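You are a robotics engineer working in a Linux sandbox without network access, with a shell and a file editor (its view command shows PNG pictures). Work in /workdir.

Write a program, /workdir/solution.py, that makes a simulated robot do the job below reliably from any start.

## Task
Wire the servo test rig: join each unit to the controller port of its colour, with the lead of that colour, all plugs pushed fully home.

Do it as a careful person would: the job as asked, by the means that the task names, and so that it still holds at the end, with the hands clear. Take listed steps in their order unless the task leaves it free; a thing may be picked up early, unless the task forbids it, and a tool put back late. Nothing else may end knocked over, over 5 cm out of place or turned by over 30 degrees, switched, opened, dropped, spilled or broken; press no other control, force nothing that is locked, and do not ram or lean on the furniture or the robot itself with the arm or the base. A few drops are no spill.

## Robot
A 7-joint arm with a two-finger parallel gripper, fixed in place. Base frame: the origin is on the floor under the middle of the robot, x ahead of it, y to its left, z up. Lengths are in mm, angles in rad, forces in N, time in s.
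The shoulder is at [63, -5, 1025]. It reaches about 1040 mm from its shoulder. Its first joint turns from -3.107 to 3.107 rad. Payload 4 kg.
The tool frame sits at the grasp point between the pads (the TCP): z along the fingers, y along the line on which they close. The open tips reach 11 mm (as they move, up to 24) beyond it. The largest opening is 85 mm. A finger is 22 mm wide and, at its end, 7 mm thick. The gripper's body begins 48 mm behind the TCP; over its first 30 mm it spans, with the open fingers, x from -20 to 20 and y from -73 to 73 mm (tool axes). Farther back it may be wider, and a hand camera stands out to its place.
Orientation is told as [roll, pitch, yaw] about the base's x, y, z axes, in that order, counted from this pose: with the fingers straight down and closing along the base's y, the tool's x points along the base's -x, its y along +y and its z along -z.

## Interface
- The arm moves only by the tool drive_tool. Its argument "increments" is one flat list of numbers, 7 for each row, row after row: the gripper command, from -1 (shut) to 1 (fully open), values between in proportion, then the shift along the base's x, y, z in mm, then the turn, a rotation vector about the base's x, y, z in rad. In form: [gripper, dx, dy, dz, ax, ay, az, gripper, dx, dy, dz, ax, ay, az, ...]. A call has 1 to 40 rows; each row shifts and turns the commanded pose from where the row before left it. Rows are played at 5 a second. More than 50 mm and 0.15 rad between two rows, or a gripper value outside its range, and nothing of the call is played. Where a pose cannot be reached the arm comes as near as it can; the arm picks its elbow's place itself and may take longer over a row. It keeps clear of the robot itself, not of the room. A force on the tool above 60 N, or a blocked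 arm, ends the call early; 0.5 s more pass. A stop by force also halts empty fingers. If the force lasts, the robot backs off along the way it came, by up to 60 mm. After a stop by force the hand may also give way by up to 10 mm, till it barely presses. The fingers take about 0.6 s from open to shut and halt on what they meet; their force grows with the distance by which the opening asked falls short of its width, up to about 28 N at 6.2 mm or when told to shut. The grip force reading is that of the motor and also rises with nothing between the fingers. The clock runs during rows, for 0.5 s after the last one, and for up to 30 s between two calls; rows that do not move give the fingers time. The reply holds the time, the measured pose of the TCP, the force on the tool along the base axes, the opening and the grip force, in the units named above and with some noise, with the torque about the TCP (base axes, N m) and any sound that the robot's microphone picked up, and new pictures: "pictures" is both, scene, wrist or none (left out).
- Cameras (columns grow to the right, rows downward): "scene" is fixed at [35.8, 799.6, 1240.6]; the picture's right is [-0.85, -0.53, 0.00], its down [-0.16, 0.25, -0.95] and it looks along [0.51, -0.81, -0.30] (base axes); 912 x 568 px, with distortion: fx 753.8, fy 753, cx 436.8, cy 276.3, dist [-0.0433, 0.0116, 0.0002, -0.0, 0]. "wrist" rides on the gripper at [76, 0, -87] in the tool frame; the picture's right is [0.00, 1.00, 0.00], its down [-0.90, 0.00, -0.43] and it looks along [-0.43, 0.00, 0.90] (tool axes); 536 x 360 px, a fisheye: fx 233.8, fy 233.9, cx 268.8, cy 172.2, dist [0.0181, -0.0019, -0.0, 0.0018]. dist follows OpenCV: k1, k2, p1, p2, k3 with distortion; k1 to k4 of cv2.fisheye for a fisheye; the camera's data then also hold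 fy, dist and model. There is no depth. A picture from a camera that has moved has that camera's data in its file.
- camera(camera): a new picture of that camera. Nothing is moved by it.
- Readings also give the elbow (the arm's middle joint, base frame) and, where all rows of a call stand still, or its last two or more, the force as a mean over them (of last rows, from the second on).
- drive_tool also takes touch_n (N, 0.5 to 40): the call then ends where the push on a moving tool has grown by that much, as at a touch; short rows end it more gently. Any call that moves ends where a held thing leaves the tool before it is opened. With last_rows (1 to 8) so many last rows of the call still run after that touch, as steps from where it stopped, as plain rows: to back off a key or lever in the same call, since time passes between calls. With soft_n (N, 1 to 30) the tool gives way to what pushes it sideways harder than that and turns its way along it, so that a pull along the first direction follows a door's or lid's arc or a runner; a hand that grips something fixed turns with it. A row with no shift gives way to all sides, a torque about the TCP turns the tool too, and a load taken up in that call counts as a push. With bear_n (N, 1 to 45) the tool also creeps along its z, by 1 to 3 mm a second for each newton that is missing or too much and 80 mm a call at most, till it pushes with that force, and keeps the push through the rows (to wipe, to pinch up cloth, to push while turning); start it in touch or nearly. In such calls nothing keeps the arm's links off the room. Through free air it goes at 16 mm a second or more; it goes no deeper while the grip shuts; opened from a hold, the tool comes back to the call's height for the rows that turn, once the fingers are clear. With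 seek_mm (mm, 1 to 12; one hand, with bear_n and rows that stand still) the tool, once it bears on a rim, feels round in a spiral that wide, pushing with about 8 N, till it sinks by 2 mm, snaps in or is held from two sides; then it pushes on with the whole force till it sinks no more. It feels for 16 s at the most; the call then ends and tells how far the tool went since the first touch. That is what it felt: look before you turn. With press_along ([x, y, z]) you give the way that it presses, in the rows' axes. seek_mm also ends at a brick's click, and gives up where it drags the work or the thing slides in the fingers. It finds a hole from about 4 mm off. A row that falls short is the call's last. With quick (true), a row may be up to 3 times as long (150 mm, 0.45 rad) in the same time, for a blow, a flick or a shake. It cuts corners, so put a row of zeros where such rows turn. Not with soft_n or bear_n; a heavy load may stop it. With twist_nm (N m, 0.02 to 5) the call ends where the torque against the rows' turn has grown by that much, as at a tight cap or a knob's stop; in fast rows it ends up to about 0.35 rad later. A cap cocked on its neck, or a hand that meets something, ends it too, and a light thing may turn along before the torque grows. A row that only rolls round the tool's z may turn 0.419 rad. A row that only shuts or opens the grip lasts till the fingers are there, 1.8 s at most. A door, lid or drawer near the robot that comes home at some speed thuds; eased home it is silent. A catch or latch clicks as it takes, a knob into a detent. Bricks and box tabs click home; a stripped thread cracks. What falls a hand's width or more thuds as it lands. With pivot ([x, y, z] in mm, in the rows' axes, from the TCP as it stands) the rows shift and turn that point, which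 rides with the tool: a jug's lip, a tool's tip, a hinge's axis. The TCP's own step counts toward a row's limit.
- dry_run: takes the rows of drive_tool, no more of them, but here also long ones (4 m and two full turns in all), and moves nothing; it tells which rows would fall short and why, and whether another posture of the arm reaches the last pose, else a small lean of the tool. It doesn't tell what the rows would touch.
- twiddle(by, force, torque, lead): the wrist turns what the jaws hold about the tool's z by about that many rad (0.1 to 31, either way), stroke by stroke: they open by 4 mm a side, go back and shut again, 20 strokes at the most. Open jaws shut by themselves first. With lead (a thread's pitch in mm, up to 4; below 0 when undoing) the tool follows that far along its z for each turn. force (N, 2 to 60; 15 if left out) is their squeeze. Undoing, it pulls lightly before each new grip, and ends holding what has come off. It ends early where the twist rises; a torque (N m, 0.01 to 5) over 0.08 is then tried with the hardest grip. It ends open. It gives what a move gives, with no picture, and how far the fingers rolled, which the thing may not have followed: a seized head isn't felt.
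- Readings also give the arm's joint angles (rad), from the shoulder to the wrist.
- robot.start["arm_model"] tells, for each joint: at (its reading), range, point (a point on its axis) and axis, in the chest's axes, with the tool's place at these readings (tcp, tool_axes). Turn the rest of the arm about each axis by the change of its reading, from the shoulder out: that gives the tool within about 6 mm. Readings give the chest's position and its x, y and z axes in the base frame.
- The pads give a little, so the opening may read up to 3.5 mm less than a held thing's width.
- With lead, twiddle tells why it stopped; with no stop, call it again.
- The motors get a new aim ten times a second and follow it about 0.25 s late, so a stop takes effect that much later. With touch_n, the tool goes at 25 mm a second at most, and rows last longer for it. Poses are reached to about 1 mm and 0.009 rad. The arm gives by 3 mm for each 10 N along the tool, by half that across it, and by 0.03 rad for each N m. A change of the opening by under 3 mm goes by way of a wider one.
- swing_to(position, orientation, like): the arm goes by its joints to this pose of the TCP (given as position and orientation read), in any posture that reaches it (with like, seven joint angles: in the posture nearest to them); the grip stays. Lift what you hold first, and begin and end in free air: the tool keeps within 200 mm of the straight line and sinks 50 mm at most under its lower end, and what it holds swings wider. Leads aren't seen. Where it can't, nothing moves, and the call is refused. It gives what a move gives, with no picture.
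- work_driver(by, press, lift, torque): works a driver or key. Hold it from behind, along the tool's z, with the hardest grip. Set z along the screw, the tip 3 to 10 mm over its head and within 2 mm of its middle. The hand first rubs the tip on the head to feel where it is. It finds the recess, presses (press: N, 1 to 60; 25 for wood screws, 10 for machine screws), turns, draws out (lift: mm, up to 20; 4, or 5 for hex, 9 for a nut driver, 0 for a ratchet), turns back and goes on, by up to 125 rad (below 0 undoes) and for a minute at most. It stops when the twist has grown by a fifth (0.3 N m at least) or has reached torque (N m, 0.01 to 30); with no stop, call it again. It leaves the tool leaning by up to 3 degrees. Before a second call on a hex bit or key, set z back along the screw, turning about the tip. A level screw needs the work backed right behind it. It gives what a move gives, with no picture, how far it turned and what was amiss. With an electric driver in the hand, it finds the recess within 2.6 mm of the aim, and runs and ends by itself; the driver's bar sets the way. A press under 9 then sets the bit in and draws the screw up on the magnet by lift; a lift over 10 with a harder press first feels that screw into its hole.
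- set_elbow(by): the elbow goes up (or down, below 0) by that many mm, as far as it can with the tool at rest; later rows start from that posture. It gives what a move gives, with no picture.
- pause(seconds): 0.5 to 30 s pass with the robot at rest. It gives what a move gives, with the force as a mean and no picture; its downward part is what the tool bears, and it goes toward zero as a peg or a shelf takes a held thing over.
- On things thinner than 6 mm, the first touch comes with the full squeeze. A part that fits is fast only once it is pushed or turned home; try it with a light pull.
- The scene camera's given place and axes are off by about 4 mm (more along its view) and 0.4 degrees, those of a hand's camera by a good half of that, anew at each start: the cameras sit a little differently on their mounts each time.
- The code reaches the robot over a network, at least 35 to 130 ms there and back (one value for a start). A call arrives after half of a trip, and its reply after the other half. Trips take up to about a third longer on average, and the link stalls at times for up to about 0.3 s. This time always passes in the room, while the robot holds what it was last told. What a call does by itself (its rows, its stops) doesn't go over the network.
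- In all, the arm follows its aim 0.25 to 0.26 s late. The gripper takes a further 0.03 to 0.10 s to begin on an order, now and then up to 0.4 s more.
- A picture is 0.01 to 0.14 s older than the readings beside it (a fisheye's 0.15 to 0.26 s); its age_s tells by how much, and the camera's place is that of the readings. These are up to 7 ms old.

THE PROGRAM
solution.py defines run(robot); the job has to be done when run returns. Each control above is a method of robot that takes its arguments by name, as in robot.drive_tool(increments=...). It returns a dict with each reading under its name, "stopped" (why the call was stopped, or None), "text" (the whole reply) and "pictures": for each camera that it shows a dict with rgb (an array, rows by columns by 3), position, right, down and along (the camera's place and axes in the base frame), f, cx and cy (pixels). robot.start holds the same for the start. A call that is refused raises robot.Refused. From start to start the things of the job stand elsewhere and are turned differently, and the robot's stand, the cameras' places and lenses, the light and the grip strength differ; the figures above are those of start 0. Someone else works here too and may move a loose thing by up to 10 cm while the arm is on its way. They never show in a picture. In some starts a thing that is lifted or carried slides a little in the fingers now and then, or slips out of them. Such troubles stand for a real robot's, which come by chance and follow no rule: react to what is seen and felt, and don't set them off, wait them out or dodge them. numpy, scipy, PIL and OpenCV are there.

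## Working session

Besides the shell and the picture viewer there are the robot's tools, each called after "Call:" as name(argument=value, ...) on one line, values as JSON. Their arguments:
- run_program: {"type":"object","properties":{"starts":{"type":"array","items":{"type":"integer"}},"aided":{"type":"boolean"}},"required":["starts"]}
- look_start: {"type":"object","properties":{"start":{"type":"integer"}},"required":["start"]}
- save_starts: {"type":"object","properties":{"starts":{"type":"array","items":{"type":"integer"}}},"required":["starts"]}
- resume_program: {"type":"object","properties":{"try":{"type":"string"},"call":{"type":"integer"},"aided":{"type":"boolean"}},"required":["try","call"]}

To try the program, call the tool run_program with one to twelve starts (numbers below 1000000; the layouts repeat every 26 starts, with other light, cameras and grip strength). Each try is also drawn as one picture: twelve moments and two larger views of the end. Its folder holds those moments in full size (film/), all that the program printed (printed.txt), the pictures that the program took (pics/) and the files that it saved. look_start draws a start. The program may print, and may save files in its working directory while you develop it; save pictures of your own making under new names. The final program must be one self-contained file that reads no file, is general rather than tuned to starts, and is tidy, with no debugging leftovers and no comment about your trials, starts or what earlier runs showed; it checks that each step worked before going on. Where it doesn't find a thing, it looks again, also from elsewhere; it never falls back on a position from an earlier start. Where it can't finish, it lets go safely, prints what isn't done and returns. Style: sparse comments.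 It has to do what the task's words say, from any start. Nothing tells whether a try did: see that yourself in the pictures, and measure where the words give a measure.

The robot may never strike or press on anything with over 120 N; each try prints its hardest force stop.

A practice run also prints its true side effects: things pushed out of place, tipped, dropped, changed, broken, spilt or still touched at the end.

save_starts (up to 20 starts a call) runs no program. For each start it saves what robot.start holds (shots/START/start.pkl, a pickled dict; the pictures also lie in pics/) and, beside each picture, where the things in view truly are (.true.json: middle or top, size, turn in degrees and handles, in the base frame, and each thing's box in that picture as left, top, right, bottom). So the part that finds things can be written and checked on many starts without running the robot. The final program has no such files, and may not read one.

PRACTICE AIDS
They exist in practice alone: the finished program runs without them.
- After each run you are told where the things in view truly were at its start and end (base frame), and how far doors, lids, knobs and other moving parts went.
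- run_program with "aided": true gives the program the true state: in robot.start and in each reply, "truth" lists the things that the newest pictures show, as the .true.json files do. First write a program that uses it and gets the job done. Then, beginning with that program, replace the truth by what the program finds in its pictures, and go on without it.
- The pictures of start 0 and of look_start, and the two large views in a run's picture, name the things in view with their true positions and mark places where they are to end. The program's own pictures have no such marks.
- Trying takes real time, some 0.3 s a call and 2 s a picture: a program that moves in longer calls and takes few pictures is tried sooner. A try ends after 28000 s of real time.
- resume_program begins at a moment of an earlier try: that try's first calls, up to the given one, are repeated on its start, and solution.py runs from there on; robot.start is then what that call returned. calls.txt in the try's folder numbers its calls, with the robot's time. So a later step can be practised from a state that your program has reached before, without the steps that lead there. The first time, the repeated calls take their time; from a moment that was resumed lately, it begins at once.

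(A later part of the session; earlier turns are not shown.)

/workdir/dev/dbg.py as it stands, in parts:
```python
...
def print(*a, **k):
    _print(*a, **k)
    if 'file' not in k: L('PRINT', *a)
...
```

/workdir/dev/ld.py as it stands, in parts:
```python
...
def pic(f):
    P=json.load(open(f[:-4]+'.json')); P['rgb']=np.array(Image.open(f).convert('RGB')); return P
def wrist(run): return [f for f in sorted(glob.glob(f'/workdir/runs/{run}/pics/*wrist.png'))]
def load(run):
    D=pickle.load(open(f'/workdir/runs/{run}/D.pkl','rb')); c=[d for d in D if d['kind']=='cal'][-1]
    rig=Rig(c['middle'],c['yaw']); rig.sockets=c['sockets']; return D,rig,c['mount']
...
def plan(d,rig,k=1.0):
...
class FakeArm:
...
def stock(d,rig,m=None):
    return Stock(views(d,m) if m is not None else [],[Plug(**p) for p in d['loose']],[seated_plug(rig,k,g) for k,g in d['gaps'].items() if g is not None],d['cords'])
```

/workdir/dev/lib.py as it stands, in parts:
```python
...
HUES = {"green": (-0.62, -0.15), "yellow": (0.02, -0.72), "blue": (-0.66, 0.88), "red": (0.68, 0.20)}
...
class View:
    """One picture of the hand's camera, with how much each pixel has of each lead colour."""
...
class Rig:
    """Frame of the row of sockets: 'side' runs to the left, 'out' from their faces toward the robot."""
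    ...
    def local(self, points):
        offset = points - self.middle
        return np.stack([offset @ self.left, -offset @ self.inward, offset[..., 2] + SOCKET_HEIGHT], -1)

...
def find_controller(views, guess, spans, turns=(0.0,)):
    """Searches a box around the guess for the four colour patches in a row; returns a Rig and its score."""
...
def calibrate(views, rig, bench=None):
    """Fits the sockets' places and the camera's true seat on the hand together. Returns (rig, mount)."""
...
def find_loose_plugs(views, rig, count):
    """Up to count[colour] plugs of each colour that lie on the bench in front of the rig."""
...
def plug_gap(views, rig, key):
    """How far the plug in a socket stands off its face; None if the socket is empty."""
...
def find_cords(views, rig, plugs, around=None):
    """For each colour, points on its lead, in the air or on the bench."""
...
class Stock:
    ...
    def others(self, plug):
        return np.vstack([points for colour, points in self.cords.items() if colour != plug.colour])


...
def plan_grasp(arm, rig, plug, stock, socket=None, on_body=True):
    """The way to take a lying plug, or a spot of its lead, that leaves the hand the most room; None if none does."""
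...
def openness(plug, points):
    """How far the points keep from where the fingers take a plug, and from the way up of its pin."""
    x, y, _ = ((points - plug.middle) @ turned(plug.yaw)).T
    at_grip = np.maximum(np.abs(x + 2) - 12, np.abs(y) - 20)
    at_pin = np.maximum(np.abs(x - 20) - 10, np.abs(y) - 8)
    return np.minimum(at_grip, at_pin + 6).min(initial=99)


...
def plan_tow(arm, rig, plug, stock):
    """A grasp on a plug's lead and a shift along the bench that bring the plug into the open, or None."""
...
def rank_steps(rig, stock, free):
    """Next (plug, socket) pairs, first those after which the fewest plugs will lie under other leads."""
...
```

Call:
run_program(starts=[400022,400023,400024,400025,400026,400027,400028,400029,400030,400031,400032,400033])

```text
start 400022: the program ran to its end; ended at 468 s after 232 calls; force stops 0; side effects: none; picture: runs/025_start400022/film.png
truly, at the start (base frame, mm): green lead middle [513.0, 154.0, 853.0]; green plug middle [517.0, 303.0, 856.0], turned -2.0 degrees; green plug middle [507.0, 5.0, 856.0], turned -2.0 degrees; yellow lead middle [447.0, 168.0, 853.0]; yellow plug middle [449.0, 317.0, 856.0], turned -1.0 degrees; yellow plug middle [445.0, 19.0, 856.0], turned -1.0 degrees; blue lead middle [476.0, -270.0, 853.0]; blue plug middle [454.0, -126.0, 856.0], turned 9.0 degrees; blue plug middle [498.0, -415.0, 856.0], turned 9.0 degrees; red lead middle [540.0, -207.0, 853.0]; red plug middle [531.0, -61.0, 856.0], turned 4.0 degrees; red plug middle [550.0, -354.0, 856.0], turned 4.0 degrees
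truly, at the end (base frame, mm): green lead middle [484.0, 138.0, 871.0]; green plug middle [552.0, 230.0, 880.0], turned -90.0 degrees; green plug middle [552.0, 53.0, 880.0], turned 90.0 degrees; yellow lead middle [475.0, 69.0, 870.0]; yellow plug middle [552.0, 138.0, 880.0], turned -90.0 degrees; yellow plug middle [552.0, 11.0, 880.0], turned 90.0 degrees; blue lead middle [474.0, -90.0, 869.0]; blue plug middle [549.0, -31.0, 880.0], turned -90.0 degrees; blue plug middle [549.0, -158.0, 880.0], turned 90.0 degrees; red lead middle [484.0, -159.0, 869.0]; red plug middle [550.0, -73.0, 880.0], turned -90.0 degrees; red plug middle [550.0, -250.0, 880.0], turned 90.0 degrees; wire cutters middle [753.0, 202.0, 855.0], turned -21.0 degrees; wire cutters handle middle [752.0, 234.0, 856.0], turned to -0.0 degrees (shut 0.0, open 22.0); camera tripod middle [905.0, 211.0, 1115.0], turned -39.0 degrees
truly, parts that move: wire cutters handle turns from 0 (shut) to 22 (open) degrees: -0 at the start, -0 to -0 on the way, -0 at the end
All four leads are plugged in.

start 400023: the program ran to its end; ended at 454 s after 219 calls; force stops 0; side effects: none; picture: runs/025_start400023/film.png
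truly, at the start (base frame, mm): green lead middle [681.0, 210.0, 853.0]; green plug middle [709.0, 356.0, 856.0], turned -11.0 degrees; green plug middle [652.0, 64.0, 856.0], turned -11.0 degrees; yellow lead middle [602.0, 223.0, 853.0]; yellow plug middle [614.0, 372.0, 856.0], turned -4.0 degrees; yellow plug middle [592.0, 75.0, 856.0], turned -4.0 degrees; blue lead middle [594.0, -202.0, 853.0]; blue plug middle [608.0, -57.0, 856.0], turned -5.0 degrees; blue plug middle [581.0, -348.0, 856.0], turned -5.0 degrees; red lead middle [685.0, -153.0, 853.0]; red plug middle [686.0, -6.0, 856.0], turned 0.0 degrees; red plug middle [684.0, -300.0, 856.0], turned 0.0 degrees
truly, at the end (base frame, mm): green lead middle [635.0, 139.0, 869.0]; green plug middle [702.0, 230.0, 880.0], turned -90.0 degrees; green plug middle [702.0, 53.0, 880.0], turned 90.0 degrees; yellow lead middle [624.0, 69.0, 870.0]; yellow plug middle [702.0, 138.0, 880.0], turned -90.0 degrees; yellow plug middle [702.0, 11.0, 880.0], turned 90.0 degrees; blue lead middle [624.0, -90.0, 869.0]; blue plug middle [699.0, -31.0, 880.0], turned -90.0 degrees; blue plug middle [699.0, -158.0, 879.0], turned 90.0 degrees; red lead middle [634.0, -159.0, 870.0]; red plug middle [700.0, -73.0, 880.0], turned -90.0 degrees; red plug middle [700.0, -250.0, 880.0], turned 90.0 degrees
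truly, parts that move: wire cutters handle turns from 0 (shut) to 22 (open) degrees: -0 at the start, -0 to -0 on the way, -0 at the end
All four leads are plugged in.

start 400024: the program ran to its end; ended at 557 s after 262 calls; force stops 0; side effects: none; picture: runs/025_start400024/film.png
truly, at the start (base frame, mm): green lead middle [510.0, 215.0, 853.0]; green plug middle [489.0, 362.0, 856.0], turned 8.0 degrees; green plug middle [529.0, 67.0, 856.0], turned 8.0 degrees; yellow lead middle [475.0, 279.0, 853.0]; yellow plug middle [472.0, 428.0, 856.0], turned 1.0 degrees; yellow plug middle [478.0, 130.0, 856.0], turned 1.0 degrees; blue lead middle [487.0, -229.0, 853.0]; blue plug middle [447.0, -88.0, 856.0], turned 19.0 degrees; blue plug middle [516.0, -372.0, 856.0], turned 10.0 degrees; red lead middle [478.0, -113.0, 853.0]; red plug middle [464.0, 33.0, 856.0], turned 6.0 degrees; red plug middle [490.0, -259.0, 856.0], turned 5.0 degrees
truly, at the end (base frame, mm): green lead middle [484.0, 189.0, 870.0]; green plug middle [552.0, 280.0, 880.0], turned -90.0 degrees; green plug middle [552.0, 103.0, 880.0], turned 90.0 degrees; yellow lead middle [475.0, 119.0, 869.0]; yellow plug middle [552.0, 188.0, 880.0], turned -90.0 degrees; yellow plug middle [552.0, 61.0, 880.0], turned 90.0 degrees; blue lead middle [476.0, -38.0, 865.0]; blue plug middle [550.0, 19.0, 880.0], turned -90.0 degrees; blue plug middle [549.0, -108.0, 880.0], turned 90.0 degrees; red lead middle [486.0, -106.0, 872.0]; red plug middle [550.0, -23.0, 880.0], turned -90.0 degrees; red plug middle [550.0, -200.0, 880.0], turned 89.0 degrees; wire cutters middle [753.0, 252.0, 855.0], turned -21.0 degrees; wire cutters handle middle [752.0, 284.0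, 856.0], turned to -0.0 degrees (shut 0.0, open 22.0); camera tripod middle [905.0, 261.0, 1115.0], turned -39.0 degrees
truly, parts that move: wire cutters handle turns from 0 (shut) to 22 (open) degrees: -0 at the start, -0 to -0 on the way, -0 at the end
moving the blue plug into the open
moving the green plug into the open
All four leads are plugged in.

start 400025: the program ran to its end; ended at 532 s after 245 calls; force stops 0; side effects: none; picture: runs/025_start400025/film.png
truly, at the start (base frame, mm): green lead middle [534.0, 225.0, 853.0]; green plug middle [529.0, 374.0, 856.0], turned 2.0 degrees; green plug middle [539.0, 76.0, 856.0], turned 2.0 degrees; yellow lead middle [453.0, 305.0, 853.0]; yellow plug middle [477.0, 452.0, 856.0], turned -9.0 degrees; yellow plug middle [430.0, 158.0, 856.0], turned -9.0 degrees; blue lead middle [488.0, -174.0, 853.0]; blue plug middle [468.0, -29.0, 856.0], turned 8.0 degrees; blue plug middle [508.0, -319.0, 856.0], turned 8.0 degrees; red lead middle [499.0, 21.0, 853.0]; red plug middle [472.0, 165.0, 856.0], turned 11.0 degrees; red plug middle [528.0, -123.0, 856.0], turned 11.0 degrees
truly, at the end (base frame, mm): green lead middle [484.0, 238.0, 870.0]; green plug middle [552.0, 330.0, 880.0], turned -90.0 degrees; green plug middle [552.0, 153.0, 880.0], turned 90.0 degrees; yellow lead middle [475.0, 170.0, 870.0]; yellow plug middle [552.0, 238.0, 880.0], turned -90.0 degrees; yellow plug middle [552.0, 111.0, 880.0], turned 90.0 degrees; blue lead middle [475.0, 8.0, 866.0]; blue plug middle [549.0, 69.0, 880.0], turned -90.0 degrees; blue plug middle [549.0, -58.0, 880.0], turned 90.0 degrees; red lead middle [484.0, -58.0, 872.0]; red plug middle [550.0, 27.0, 880.0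], turned -90.0 degrees; red plug middle [550.0, -150.0, 880.0], turned 90.0 degrees
truly, parts that move: wire cutters handle turns from 0 (shut) to 22 (open) degrees: -0 at the start, -0 to -0 on the way, -0 at the end
moving the red plug into the open
All four leads are plugged in.

start 400026: the program ran to its end; ended at 473 s after 223 calls; force stops 0; side effects: none; picture: runs/025_start400026/film.png
truly, at the start (base frame, mm): green lead middle [643.0, 198.0, 853.0]; green plug middle [653.0, 347.0, 856.0], turned -4.0 degrees; green plug middle [631.0, 50.0, 856.0], turned -4.0 degrees; yellow lead middle [585.0, 202.0, 853.0]; yellow plug middle [577.0, 351.0, 856.0], turned 3.0 degrees; yellow plug middle [593.0, 54.0, 856.0], turned 3.0 degrees; blue lead middle [592.0, -190.0, 853.0]; blue plug middle [588.0, -44.0, 856.0], turned 2.0 degrees; blue plug middle [598.0, -337.0, 856.0], turned 2.0 degrees; red lead middle [641.0, -216.0, 853.0]; red plug middle [631.0, -70.0, 856.0], turned 4.0 degrees; red plug middle [652.0, -362.0, 856.0], turned 4.0 degrees
truly, at the end (base frame, mm): green lead middle [634.0, 138.0, 871.0]; green plug middle [702.0, 230.0, 880.0], turned -90.0 degrees; green plug middle [702.0, 53.0, 880.0], turned 90.0 degrees; yellow lead middle [625.0, 69.0, 870.0]; yellow plug middle [702.0, 138.0, 880.0], turned -90.0 degrees; yellow plug middle [702.0, 11.0, 880.0], turned 90.0 degrees; blue lead middle [624.0, -90.0, 870.0]; blue plug middle [699.0, -31.0, 880.0], turned -90.0 degrees; blue plug middle [699.0, -158.0, 880.0], turned 90.0 degrees; red lead middle [634.0, -159.0, 871.0]; red plug middle [700.0, -73.0, 880.0], turned -90.0 degrees; red plug middle [700.0, -250.0, 880.0], turned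 90.0 degrees; wire cutters middle [903.0, 202.0, 855.0], turned -21.0 degrees; wire cutters handle middle [902.0, 234.0, 856.0], turned to -0.0 degrees (shut 0.0, open 22.0); camera tripod middle [1055.0, 211.0, 1115.0], turned -39.0 degrees
truly, parts that move: wire cutters handle turns from 0 (shut) to 22 (open) degrees: -0 at the start, -0 to -0 on the way, -0 at the end
All four leads are plugged in.

start 400027: the program ran to its end; ended at 456 s after 219 calls; force stops 0; side effects: none; picture: runs/025_start400027/film.png
truly, at the start (base frame, mm): green lead middle [651.0, 124.0, 853.0]; green plug middle [634.0, 271.0, 856.0], turned 7.0 degrees; green plug middle [668.0, -25.0, 856.0], turned 7.0 degrees; yellow lead middle [597.0, 81.0, 853.0]; yellow plug middle [584.0, 230.0, 856.0], turned 5.0 degrees; yellow plug middle [611.0, -67.0, 856.0], turned 5.0 degrees; blue lead middle [611.0, -309.0, 853.0]; blue plug middle [611.0, -163.0, 856.0], turned 0.0 degrees; blue plug middle [611.0, -456.0, 856.0], turned 0.0 degrees; red lead middle [665.0, -288.0, 853.0]; red plug middle [655.0, -142.0, 856.0], turned 4.0 degrees; red plug middle [675.0, -435.0, 856.0], turned 4.0 degrees
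truly, at the end (base frame, mm): green lead middle [634.0, 88.0, 871.0]; green plug middle [702.0, 180.0, 880.0], turned -90.0 degrees; green plug middle [702.0, 3.0, 880.0], turned 90.0 degrees; yellow lead middle [625.0, 19.0, 870.0]; yellow plug middle [702.0, 88.0, 880.0], turned -90.0 degrees; yellow plug middle [702.0, -39.0, 880.0], turned 90.0 degrees; blue lead middle [625.0, -140.0, 869.0]; blue plug middle [699.0, -81.0, 880.0], turned -90.0 degrees; blue plug middle [699.0, -208.0, 880.0], turned 90.0 degrees; red lead middle [635.0, -209.0, 869.0]; red plug middle [700.0, -123.0, 880.0], turned -90.0 degrees; red plug middle [700.0, -300.0, 880.0], turned 90.0 degrees; wire cutters middle [903.0, 152.0, 855.0], turned -21.0 degrees; wire cutters handle middle [902.0, 184.0, 856.0], turned to -0.0 degrees (shut 0.0, open 22.0); camera tripod middle [1055.0, 161.0, 1115.0], turned -39.0 degrees
truly, parts that move: wire cutters handle turns from 0 (shut) to 22 (open) degrees: -0 at the start, -0 to -0 on the way, -0 at the end
All four leads are plugged in.

start 400028: the program ran to its end; ended at 447 s after 213 calls; force stops 0; side effects: none; picture: runs/025_start400028/film.png
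truly, at the start (base frame, mm): green lead middle [585.0, 268.0, 853.0]; green plug middle [592.0, 417.0, 856.0], turned -3.0 degrees; green plug middle [576.0, 119.0, 856.0], turned -3.0 degrees; yellow lead middle [530.0, 287.0, 853.0]; yellow plug middle [533.0, 436.0, 856.0], turned -1.0 degrees; yellow plug middle [527.0, 139.0, 856.0], turned -1.0 degrees; blue lead middle [487.0, -127.0, 853.0]; blue plug middle [478.0, 19.0, 856.0], turned 4.0 degrees; blue plug middle [497.0, -273.0, 856.0], turned 4.0 degrees; red lead middle [578.0, -163.0, 853.0]; red plug middle [583.0, -17.0, 856.0], turned -2.0 degrees; red plug middle [574.0, -310.0, 856.0], turned -2.0 degrees
truly, at the end (base frame, mm): green lead middle [535.0, 189.0, 868.0]; green plug middle [602.0, 280.0, 880.0], turned -90.0 degrees; green plug middle [602.0, 103.0, 880.0], turned 90.0 degrees; yellow lead middle [525.0, 120.0, 868.0]; yellow plug middle [602.0, 188.0, 880.0], turned -90.0 degrees; yellow plug middle [602.0, 61.0, 880.0], turned 90.0 degrees; blue lead middle [524.0, -39.0, 871.0]; blue plug middle [599.0, 19.0, 880.0], turned -90.0 degrees; blue plug middle [599.0, -108.0, 880.0], turned 90.0 degrees; red lead middle [534.0, -108.0, 870.0]; red plug middle [600.0, -23.0, 880.0], turned -90.0 degrees; red plug middle [600.0, -200.0, 880.0], turned 90.0 degrees
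truly, parts that move: wire cutters handle turns from 0 (shut) to 22 (open) degrees: -0 at the start, -0 to -0 on the way, -0 at the end
All four leads are plugged in.

start 400029: the program ran to its end; ended at 471 s after 227 calls; force stops 0; side effects: none; picture: runs/025_start400029/film.png
truly, at the start (base frame, mm): green lead middle [554.0, 227.0, 854.0]; green plug middle [538.0, 375.0, 856.0], turned -3.0 degrees; green plug middle [576.0, 79.0, 856.0], turned 6.0 degrees; yellow lead middle [561.0, 261.0, 853.0]; yellow plug middle [619.0, 398.0, 856.0], turned -22.0 degrees; yellow plug middle [508.0, 123.0, 856.0], turned -18.0 degrees; blue lead middle [492.0, -218.0, 853.0]; blue plug middle [502.0, -72.0, 856.0], turned -4.0 degrees; blue plug middle [482.0, -364.0, 856.0], turned -4.0 degrees; red lead middle [592.0, -253.0, 853.0]; red plug middle [566.0, -109.0, 856.0], turned 10.0 degrees; red plug middle [619.0, -398.0, 856.0], turned 10.0 degrees
truly, at the end (base frame, mm): green lead middle [533.0, 145.0, 877.0]; green plug middle [602.0, 230.0, 880.0], turned 90.0 degrees; green plug middle [602.0, 53.0, 880.0], turned -90.0 degrees; yellow lead middle [525.0, 71.0, 867.0]; yellow plug middle [602.0, 138.0, 880.0], turned -90.0 degrees; yellow plug middle [602.0, 11.0, 880.0], turned 90.0 degrees; blue lead middle [525.0, -90.0, 870.0]; blue plug middle [599.0, -31.0, 880.0], turned -90.0 degrees; blue plug middle [599.0, -158.0, 880.0], turned 90.0 degrees; red lead middle [536.0, -159.0, 866.0]; red plug middle [600.0, -73.0, 880.0], turned -90.0 degrees; red plug middle [600.0, -250.0, 880.0], turned 90.0 degrees; wire cutters middle [803.0, 202.0, 855.0], turned -21.0 degrees; wire cutters handle middle [802.0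, 234.0, 856.0], turned to -0.0 degrees (shut 0.0, open 22.0); camera tripod middle [955.0, 212.0, 1115.0], turned -39.0 degrees
truly, parts that move: wire cutters handle turns from 0 (shut) to 22 (open) degrees: -0 at the start, -0 to -0 on the way, -0 at the end
All four leads are plugged in.

start 400030: the program ran to its end; ended at 473 s after 221 calls; force stops 0; side effects: none; picture: runs/025_start400030/film.png
truly, at the start (base frame, mm): green lead middle [613.0, 296.0, 853.0]; green plug middle [622.0, 445.0, 856.0], turned -4.0 degrees; green plug middle [602.0, 148.0, 856.0], turned -4.0 degrees; yellow lead middle [564.0, 336.0, 853.0]; yellow plug middle [583.0, 484.0, 856.0], turned -7.0 degrees; yellow plug middle [546.0, 188.0, 856.0], turned -7.0 degrees; blue lead middle [536.0, -95.0, 853.0]; blue plug middle [526.0, 51.0, 856.0], turned 4.0 degrees; blue plug middle [546.0, -241.0, 856.0], turned 4.0 degrees; red lead middle [636.0, -16.0, 853.0]; red plug middle [637.0, 131.0, 856.0], turned 0.0 degrees; red plug middle [636.0, -163.0, 856.0], turned 0.0 degrees
truly, at the end (base frame, mm): green lead middle [584.0, 239.0, 870.0]; green plug middle [652.0, 330.0, 880.0], turned -90.0 degrees; green plug middle [652.0, 153.0, 880.0], turned 90.0 degrees; yellow lead middle [575.0, 169.0, 869.0]; yellow plug middle [652.0, 238.0, 880.0], turned -90.0 degrees; yellow plug middle [652.0, 111.0, 880.0], turned 90.0 degrees; blue lead middle [574.0, 10.0, 870.0]; blue plug middle [650.0, 69.0, 880.0], turned -90.0 degrees; blue plug middle [649.0, -58.0, 880.0], turned 90.0 degrees; red lead middle [584.0, -58.0, 871.0]; red plug middle [650.0, 27.0, 880.0], turned -90.0 degrees; red plug middle [650.0, -150.0, 880.0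], turned 90.0 degrees
truly, parts that move: wire cutters handle turns from 0 (shut) to 22 (open) degrees: -0 at the start, -0 to -0 on the way, -0 at the end
All four leads are plugged in.

start 400031: the program ran to its end; ended at 466 s after 230 calls; force stops 0; side effects: none; picture: runs/025_start400031/film.png
truly, at the start (base frame, mm): green lead middle [646.0, 159.0, 853.0]; green plug middle [642.0, 308.0, 856.0], turned 1.0 degrees; green plug middle [648.0, 10.0, 856.0], turned 1.0 degrees; yellow lead middle [608.0, 145.0, 853.0]; yellow plug middle [602.0, 294.0, 856.0], turned 3.0 degrees; yellow plug middle [616.0, -4.0, 856.0], turned 3.0 degrees; blue lead middle [592.0, -284.0, 853.0]; blue plug middle [591.0, -137.0, 856.0], turned 0.0 degrees; blue plug middle [593.0, -430.0, 856.0], turned 0.0 degrees; red lead middle [641.0, -296.0, 853.0]; red plug middle [646.0, -149.0, 856.0], turned -1.0 degrees; red plug middle [638.0, -442.0, 856.0], turned -1.0 degrees
truly, at the end (base frame, mm): green lead middle [634.0, 89.0, 870.0]; green plug middle [702.0, 180.0, 880.0], turned -90.0 degrees; green plug middle [702.0, 3.0, 880.0], turned 90.0 degrees; yellow lead middle [625.0, 19.0, 869.0]; yellow plug middle [702.0, 88.0, 880.0], turned -90.0 degrees; yellow plug middle [702.0, -39.0, 880.0], turned 90.0 degrees; blue lead middle [624.0, -140.0, 870.0]; blue plug middle [699.0, -81.0, 880.0], turned -90.0 degrees; blue plug middle [699.0, -208.0, 880.0], turned 90.0 degrees; red lead middle [634.0, -209.0, 870.0]; red plug middle [700.0, -123.0, 880.0], turned -90.0 degrees; red plug middle [700.0, -300.0, 880.0], turned 90.0 degrees; wire cutters middle [903.0, 152.0, 855.0], turned -21.0 degrees; wire cutters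 handle middle [902.0, 184.0, 856.0], turned to -0.0 degrees (shut 0.0, open 22.0); camera tripod middle [1055.0, 162.0, 1115.0], turned -39.0 degrees
truly, parts that move: wire cutters handle turns from 0 (shut) to 22 (open) degrees: -0 at the start, -0 to -0 on the way, -0 at the end
All four leads are plugged in.

start 400032: the program ran to its end; ended at 625 s after 298 calls; force stops 0; side effects: none; picture: runs/025_start400032/film.png
truly, at the start (base frame, mm): green lead middle [571.0, 175.0, 853.0]; green plug middle [567.0, 324.0, 856.0], turned 0.0 degrees; green plug middle [572.0, 26.0, 856.0], turned -1.0 degrees; yellow lead middle [568.0, 165.0, 854.0]; yellow plug middle [624.0, 303.0, 856.0], turned -22.0 degrees; yellow plug middle [513.0, 27.0, 856.0], turned -22.0 degrees; blue lead middle [495.0, -274.0, 853.0]; blue plug middle [501.0, -127.0, 856.0], turned -3.0 degrees; blue plug middle [488.0, -420.0, 856.0], turned -3.0 degrees; red lead middle [522.0, -197.0, 853.0]; red plug middle [511.0, -50.0, 856.0], turned 8.0 degrees; red plug middle [529.0, -344.0, 856.0], turned 4.0 degrees
truly, at the end (base frame, mm): green lead middle [535.0, 92.0, 866.0]; green plug middle [602.0, 180.0, 880.0], turned -90.0 degrees; green plug middle [602.0, 3.0, 880.0], turned 90.0 degrees; yellow lead middle [525.0, 19.0, 868.0]; yellow plug middle [602.0, 88.0, 880.0], turned -90.0 degrees; yellow plug middle [602.0, -39.0, 880.0], turned 90.0 degrees; blue lead middle [524.0, -140.0, 870.0]; blue plug middle [599.0, -81.0, 880.0], turned -90.0 degrees; blue plug middle [599.0, -208.0, 880.0], turned 90.0 degrees; red lead middle [534.0, -208.0, 871.0]; red plug middle [600.0, -123.0, 880.0], turned -90.0 degrees; red plug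 middle [600.0, -300.0, 880.0], turned 90.0 degrees
truly, parts that move: wire cutters handle turns from 0 (shut) to 22 (open) degrees: -0 at the start, -0 to -0 on the way, -0 at the end
moving the yellow plug into the open
moving the yellow plug into the open
moving the yellow plug into the open
moving the yellow plug into the open
moving the yellow plug into the open
All four leads are plugged in.

start 400033: the program ran to its end; ended at 481 s after 244 calls; force stops 0; side effects: none; picture: runs/025_start400033/film.png
truly, at the start (base frame, mm): green lead middle [573.0, 354.0, 853.0]; green plug middle [600.0, 501.0, 856.0], turned -11.0 degrees; green plug middle [545.0, 208.0, 856.0], turned -11.0 degrees; yellow lead middle [502.0, 297.0, 853.0]; yellow plug middle [499.0, 446.0, 856.0], turned 1.0 degrees; yellow plug middle [506.0, 149.0, 856.0], turned 1.0 degrees; blue lead middle [534.0, -66.0, 853.0]; blue plug middle [482.0, 68.0, 856.0], turned 10.0 degrees; blue plug middle [597.0, -197.0, 856.0], turned 23.0 degrees; red lead middle [491.0, -64.0, 855.0]; red plug middle [541.0, 68.0, 856.0], turned -33.0 degrees; red plug middle [501.0, -208.0, 856.0], turned 15.0 degrees
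truly, at the end (base frame, mm): green lead middle [534.0, 289.0, 869.0]; green plug middle [602.0, 380.0, 880.0], turned -90.0 degrees; green plug middle [602.0, 203.0, 880.0], turned 90.0 degrees; yellow lead middle [525.0, 219.0, 870.0]; yellow plug middle [602.0, 288.0, 880.0], turned -90.0 degrees; yellow plug middle [602.0, 161.0, 880.0], turned 90.0 degrees; blue lead middle [525.0, 59.0, 868.0]; blue plug middle [600.0, 119.0, 880.0], turned -90.0 degrees; blue plug middle [600.0, -8.0, 880.0], turned 90.0 degrees; red lead middle [534.0, -9.0, 873.0]; red plug middle [600.0, 77.0, 880.0], turned -90.0 degrees; red plug middle [600.0, -100.0, 880.0], turned 90.0 degrees; wire cutters middle [803.0, 352.0, 855.0], turned -21.0 degrees; wire cutters handle middle [802.0, 384.0, 856.0], turned to -0.0 degrees (shut 0.0, open 22.0); camera tripod middle [955.0, 361.0, 1115.0], turned -39.0 degrees
truly, parts that move: wire cutters handle turns from 0 (shut) to 22 (open) degrees: -0 at the start, -0 to -0 on the way, -0 at the end
All four leads are plugged in.
```

```bash
cd /workdir/dev; cat mont.py; cat pv.py; cat > rp.py <<'E'
# replay the looks of a clean run and draw plan views
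import sys
from ld import *
run=sys.argv[1]; fs=wrist(run)[1:]; P=[pic(f) for f in fs]; m=np.zeros(6)
ov=[View(p,m) for p in P[:2]]; rig,_=find_controller(ov, Rig([660, 40, 880], 0.0), (220, 160, 45)); wood=ov[0].wood
V=[View(p,m,85.,wood) for p in P[2:9]]; rig,_=find_controller(V[2:5], rig, (24, 24, 15), np.arange(-2, 3) * 0.06)
rig,m=calibrate(V,rig); rig,m=calibrate(V,rig,850.)
i=9; ims=[]; looks=[]
def is_look(p): return abs(p['right'][0])<0.05 and p['position'][2]>1015
while i+5<=len(P):
    if all(is_look(p) for p in P[i:i+5]) and abs(P[i]['position'][1]-P[i+4]['position'][1])>450:
        V=[View(p,m,85.,wood) for p in P[i:i+5]]
        gaps={k:plug_gap(V,rig,k) for k in rig.sockets}
        count={c:sum(gaps[c,e] is None for e in('port','unit')) for c in HUES}
        loose=find_loose_plugs(V,rig,count); cords=find_cords(V,rig,loose)
        d=dict(t=i,loose=[vars(p) for p in loose],cords=cords,gaps=gaps); looks.append(d)
        ims.append(plan(d,rig,0.75)); i+=5
    else: i+=1
pickle.dump((rig,m,looks),open('/tmp/looks.pkl','wb'))
if len(ims)%2: ims.append(ims[0]*0+255)
Image.fromarray(np.vstack([np.hstack(ims[k:k+2]) for k in range(0,len(ims),2)])).save('/tmp/a.png')
E
python3 rp.py 025_start400032
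```

```text
import sys,pickle,numpy as np
from PIL import Image, ImageDraw
def load(f):
    if f.endswith('.pkl'): return Image.fromarray(pickle.load(open(f,'rb'))['pic']['rgb'])
    return Image.open(f).convert('RGB')
def mont(files,out,cols=3,scale=1,crop=None):
    ims=[load(f) if isinstance(f,str) else Image.fromarray(f) for f in files]
    if crop: ims=[i.crop(crop) for i in ims]
    ims=[i.resize((int(i.width*scale),int(i.height*scale)),Image.BICUBIC) for i in ims]
    w=max(i.width for i in ims);h=max(i.height for i in ims)
    W=Image.new('RGB',(w*cols,h*((len(ims)+cols-1)//cols)))
    for k,i in enumerate(ims):
        if isinstance(files[k],str): ImageDraw.Draw(i).text((3,3),files[k][-28:],fill='yellow')
        W.paste(i,((k%cols)*w,(k//cols)*h))
    W.save(out)
if __name__=='__main__':
    crop=tuple(map(int,sys.argv[3].split(','))) if sys.argv[3]!='-' else None
    mont(sys.argv[4:],'/tmp/a.png',int(sys.argv[1]),float(sys.argv[2]),crop)
from ld import *
import sys
run=sys.argv[1]; D,rig,m=load(run)
L=[d for d in D if d['kind']=='look']
if len(sys.argv)>2: L=L[slice(*map(int,sys.argv[2].split(':')))]
mont([plan(d,rig,0.8) for d in L],'/tmp/a.png',2)
```

View /tmp/a.png

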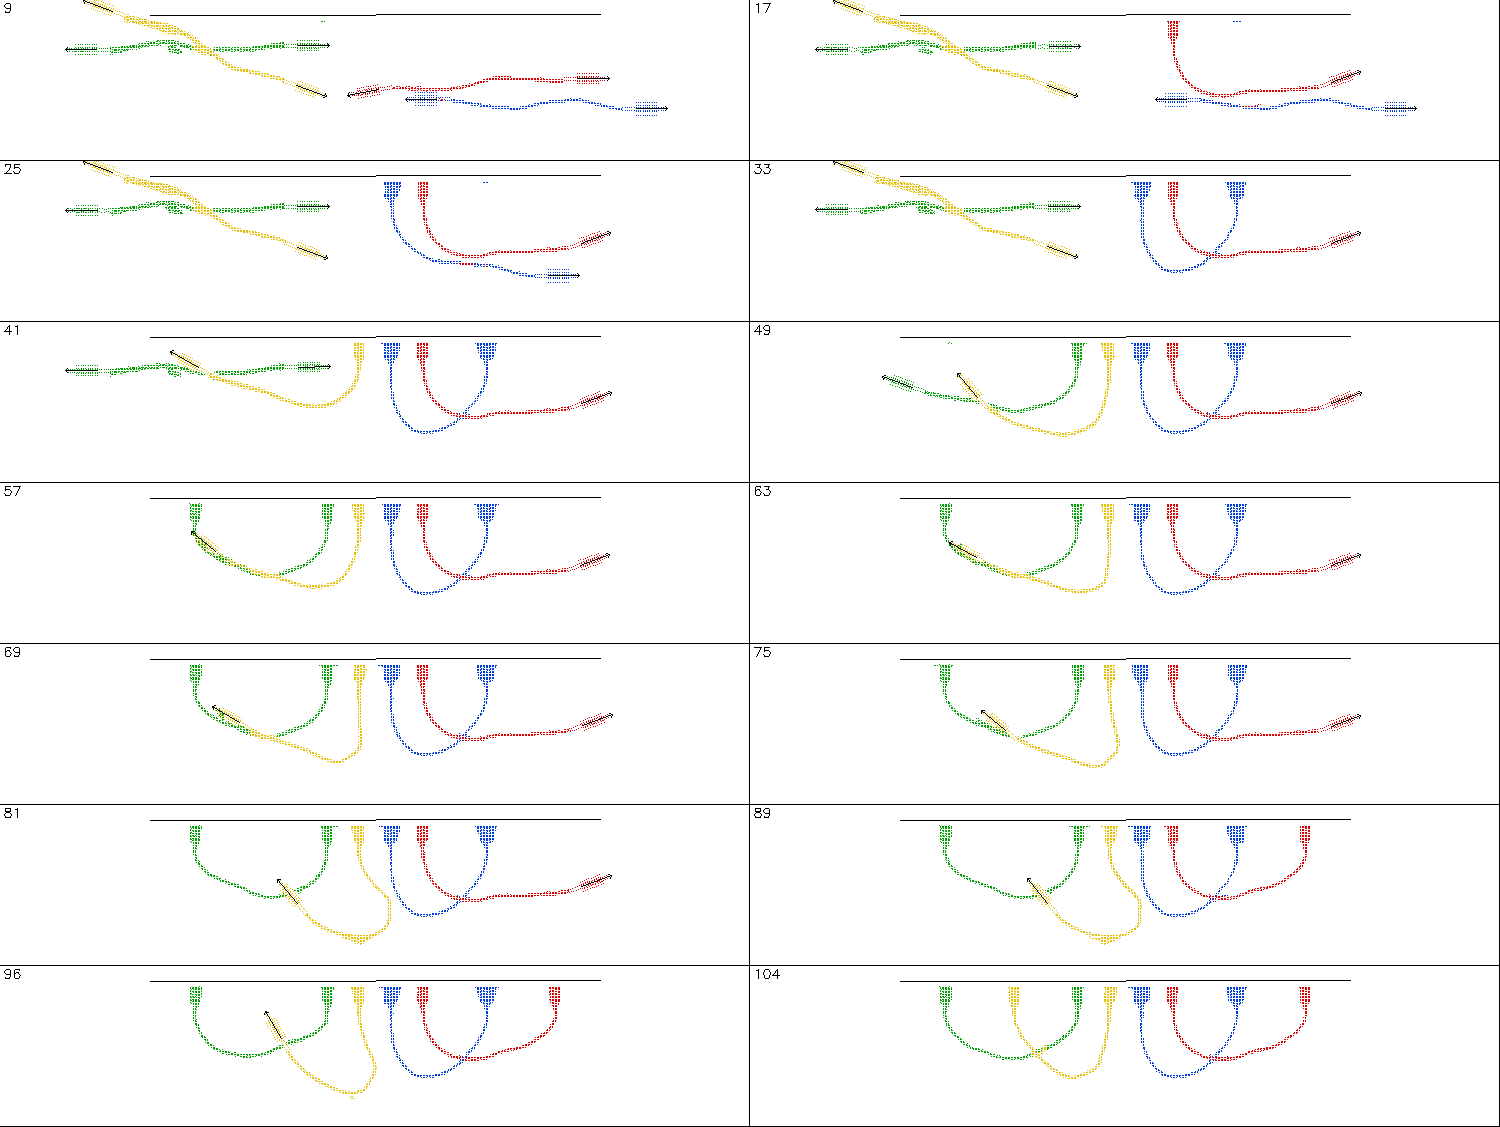

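```bash
cd /workdir/dev; cat > t5.py <<'E'
from ld import *
rig,m,looks=pickle.load(open('/tmp/looks.pkl','rb'))
for d in looks[4:]:
    st=stock(d,rig); free=[k for k,g in d['gaps'].items() if g is None]
    steps=rank_steps(rig,st,free)
    print(d['t'])
    for p,key in steps:
        g=plan_grasp(FakeArm(),rig,p,st,rig.sockets[key])
        print('   ',key,rig.local(p.middle),round(np.degrees(p.yaw)),'open',round(openness(p,st.others(p)),1),g and (round(g.room,1),g.opening,g.lean,g.back_out))
    if steps and steps[0][0].colour=='yellow':
        r=plan_tow(FakeArm(),rig,steps[0][0],st); print('    tow',r and (rig.local(r[0].position),r[0].room,rig.local(rig.middle+r[1])[:2]))
E
python3 t5.py
```

```text
41
    ('green', 'port') [88.  40.   6.5] -90 open 22.0 (np.float64(4.6), 24.0, 0.0, array([ 0., -0.,  0.]))
    ('red', 'unit') [-289.    84.     6.5] -70 open 86.1 (np.float64(24.7), 24.0, 0.0, array([ 0., -0.,  0.]))
    ('yellow', 'unit') [248.   34.    6.5] 60 open -11.7 None
    ('green', 'unit') [384.   45.    6.5] 90 open 99.0 (np.float64(26.0), 24.0, 0.0, array([-0.,  0.,  0.]))
49
    ('green', 'unit') [297.   62.    6.5] 70 open 52.5 (np.float64(14.7), 24.0, 0.0, array([0., 0., 0.]))
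    ('red', 'unit') [-289.    84.     6.5] -70 open 86.8 (np.float64(24.7), 24.0, 0.0, array([ 0., -0.,  0.]))
    ('yellow', 'unit') [205.   70.    6.5] 40 open -8.0 (-1.5, 20.0, 0.0, array([0., 0., 0.]))
57
    ('yellow', 'unit') [223.   63.    6.5] 50 open -11.8 None
    ('red', 'unit') [-287.    85.     6.5] -70 open 85.2 (np.float64(25.4), 24.0, 0.0, array([ 0., -0.,  0.]))
    tow (array([ 65.9, 116.7,  25.1]), np.float64(6.445963011397302), array([-19.4,   4.9]))
63
    ('yellow', 'unit') [210.   73.    6.5] 60 open -11.8 None
    ('red', 'unit') [-288.    85.     6.5] -70 open 85.9 (np.float64(25.4), 24.0, 0.0, array([ 0., -0.,  0.]))
    tow (array([ 79.7, 122.3,  25.1]), np.float64(6.451520252492509), array([-15.1,  13.2]))
69
    ('yellow', 'unit') [193.   78.    6.5] 60 open -11.4 None
    ('red', 'unit') [-290.    84.     6.5] -70 open 87.5 (np.float64(24.7), 24.0, 0.0, array([ 0., -0.,  0.]))
    tow (array([ 83.6, 125.3,  25.1]), np.float64(7.843214898445673), array([-13.5,  14.8]))
75
    ('yellow', 'unit') [170.   86.    6.5] 50 open -11.7 None
    ('red', 'unit') [-288.    85.     6.5] -70 open 85.9 (np.float64(25.4), 24.0, 0.0, array([ 0., -0.,  0.]))
    tow (array([ 91.4, 128. ,  25.1]), np.float64(6.247508714765068), array([-61.9,  19.8]))
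81
    ('yellow', 'unit') [112.  101.    6.5] 40 open -10.7 None
    ('red', 'unit') [-289.    84.     6.5] -70 open 86.8 (np.float64(24.7), 24.0, 0.0, array([ 0., -0.,  0.]))
    tow (array([ 93.1, 124.3,  25.1]), np.float64(12.965472566390497), array([ 30.1, -39.9]))
89
    ('yellow', 'unit') [112.  100.    6.5] 40 open -11.3 None
    tow (array([ 93.3, 123.4,  25.1]), np.float64(11.980719499818155), array([ 29.4, -40.4]))
96
    ('yellow', 'unit') [132.   65.    6.5] 30 open 5.1 (np.float64(6.0), 24.0, 0.0, array([0., 0., 0.]))
    tow (array([131. ,  66.7,  26. ]), np.float64(5.95223670974867), array([19.3, -5.2]))
104
```

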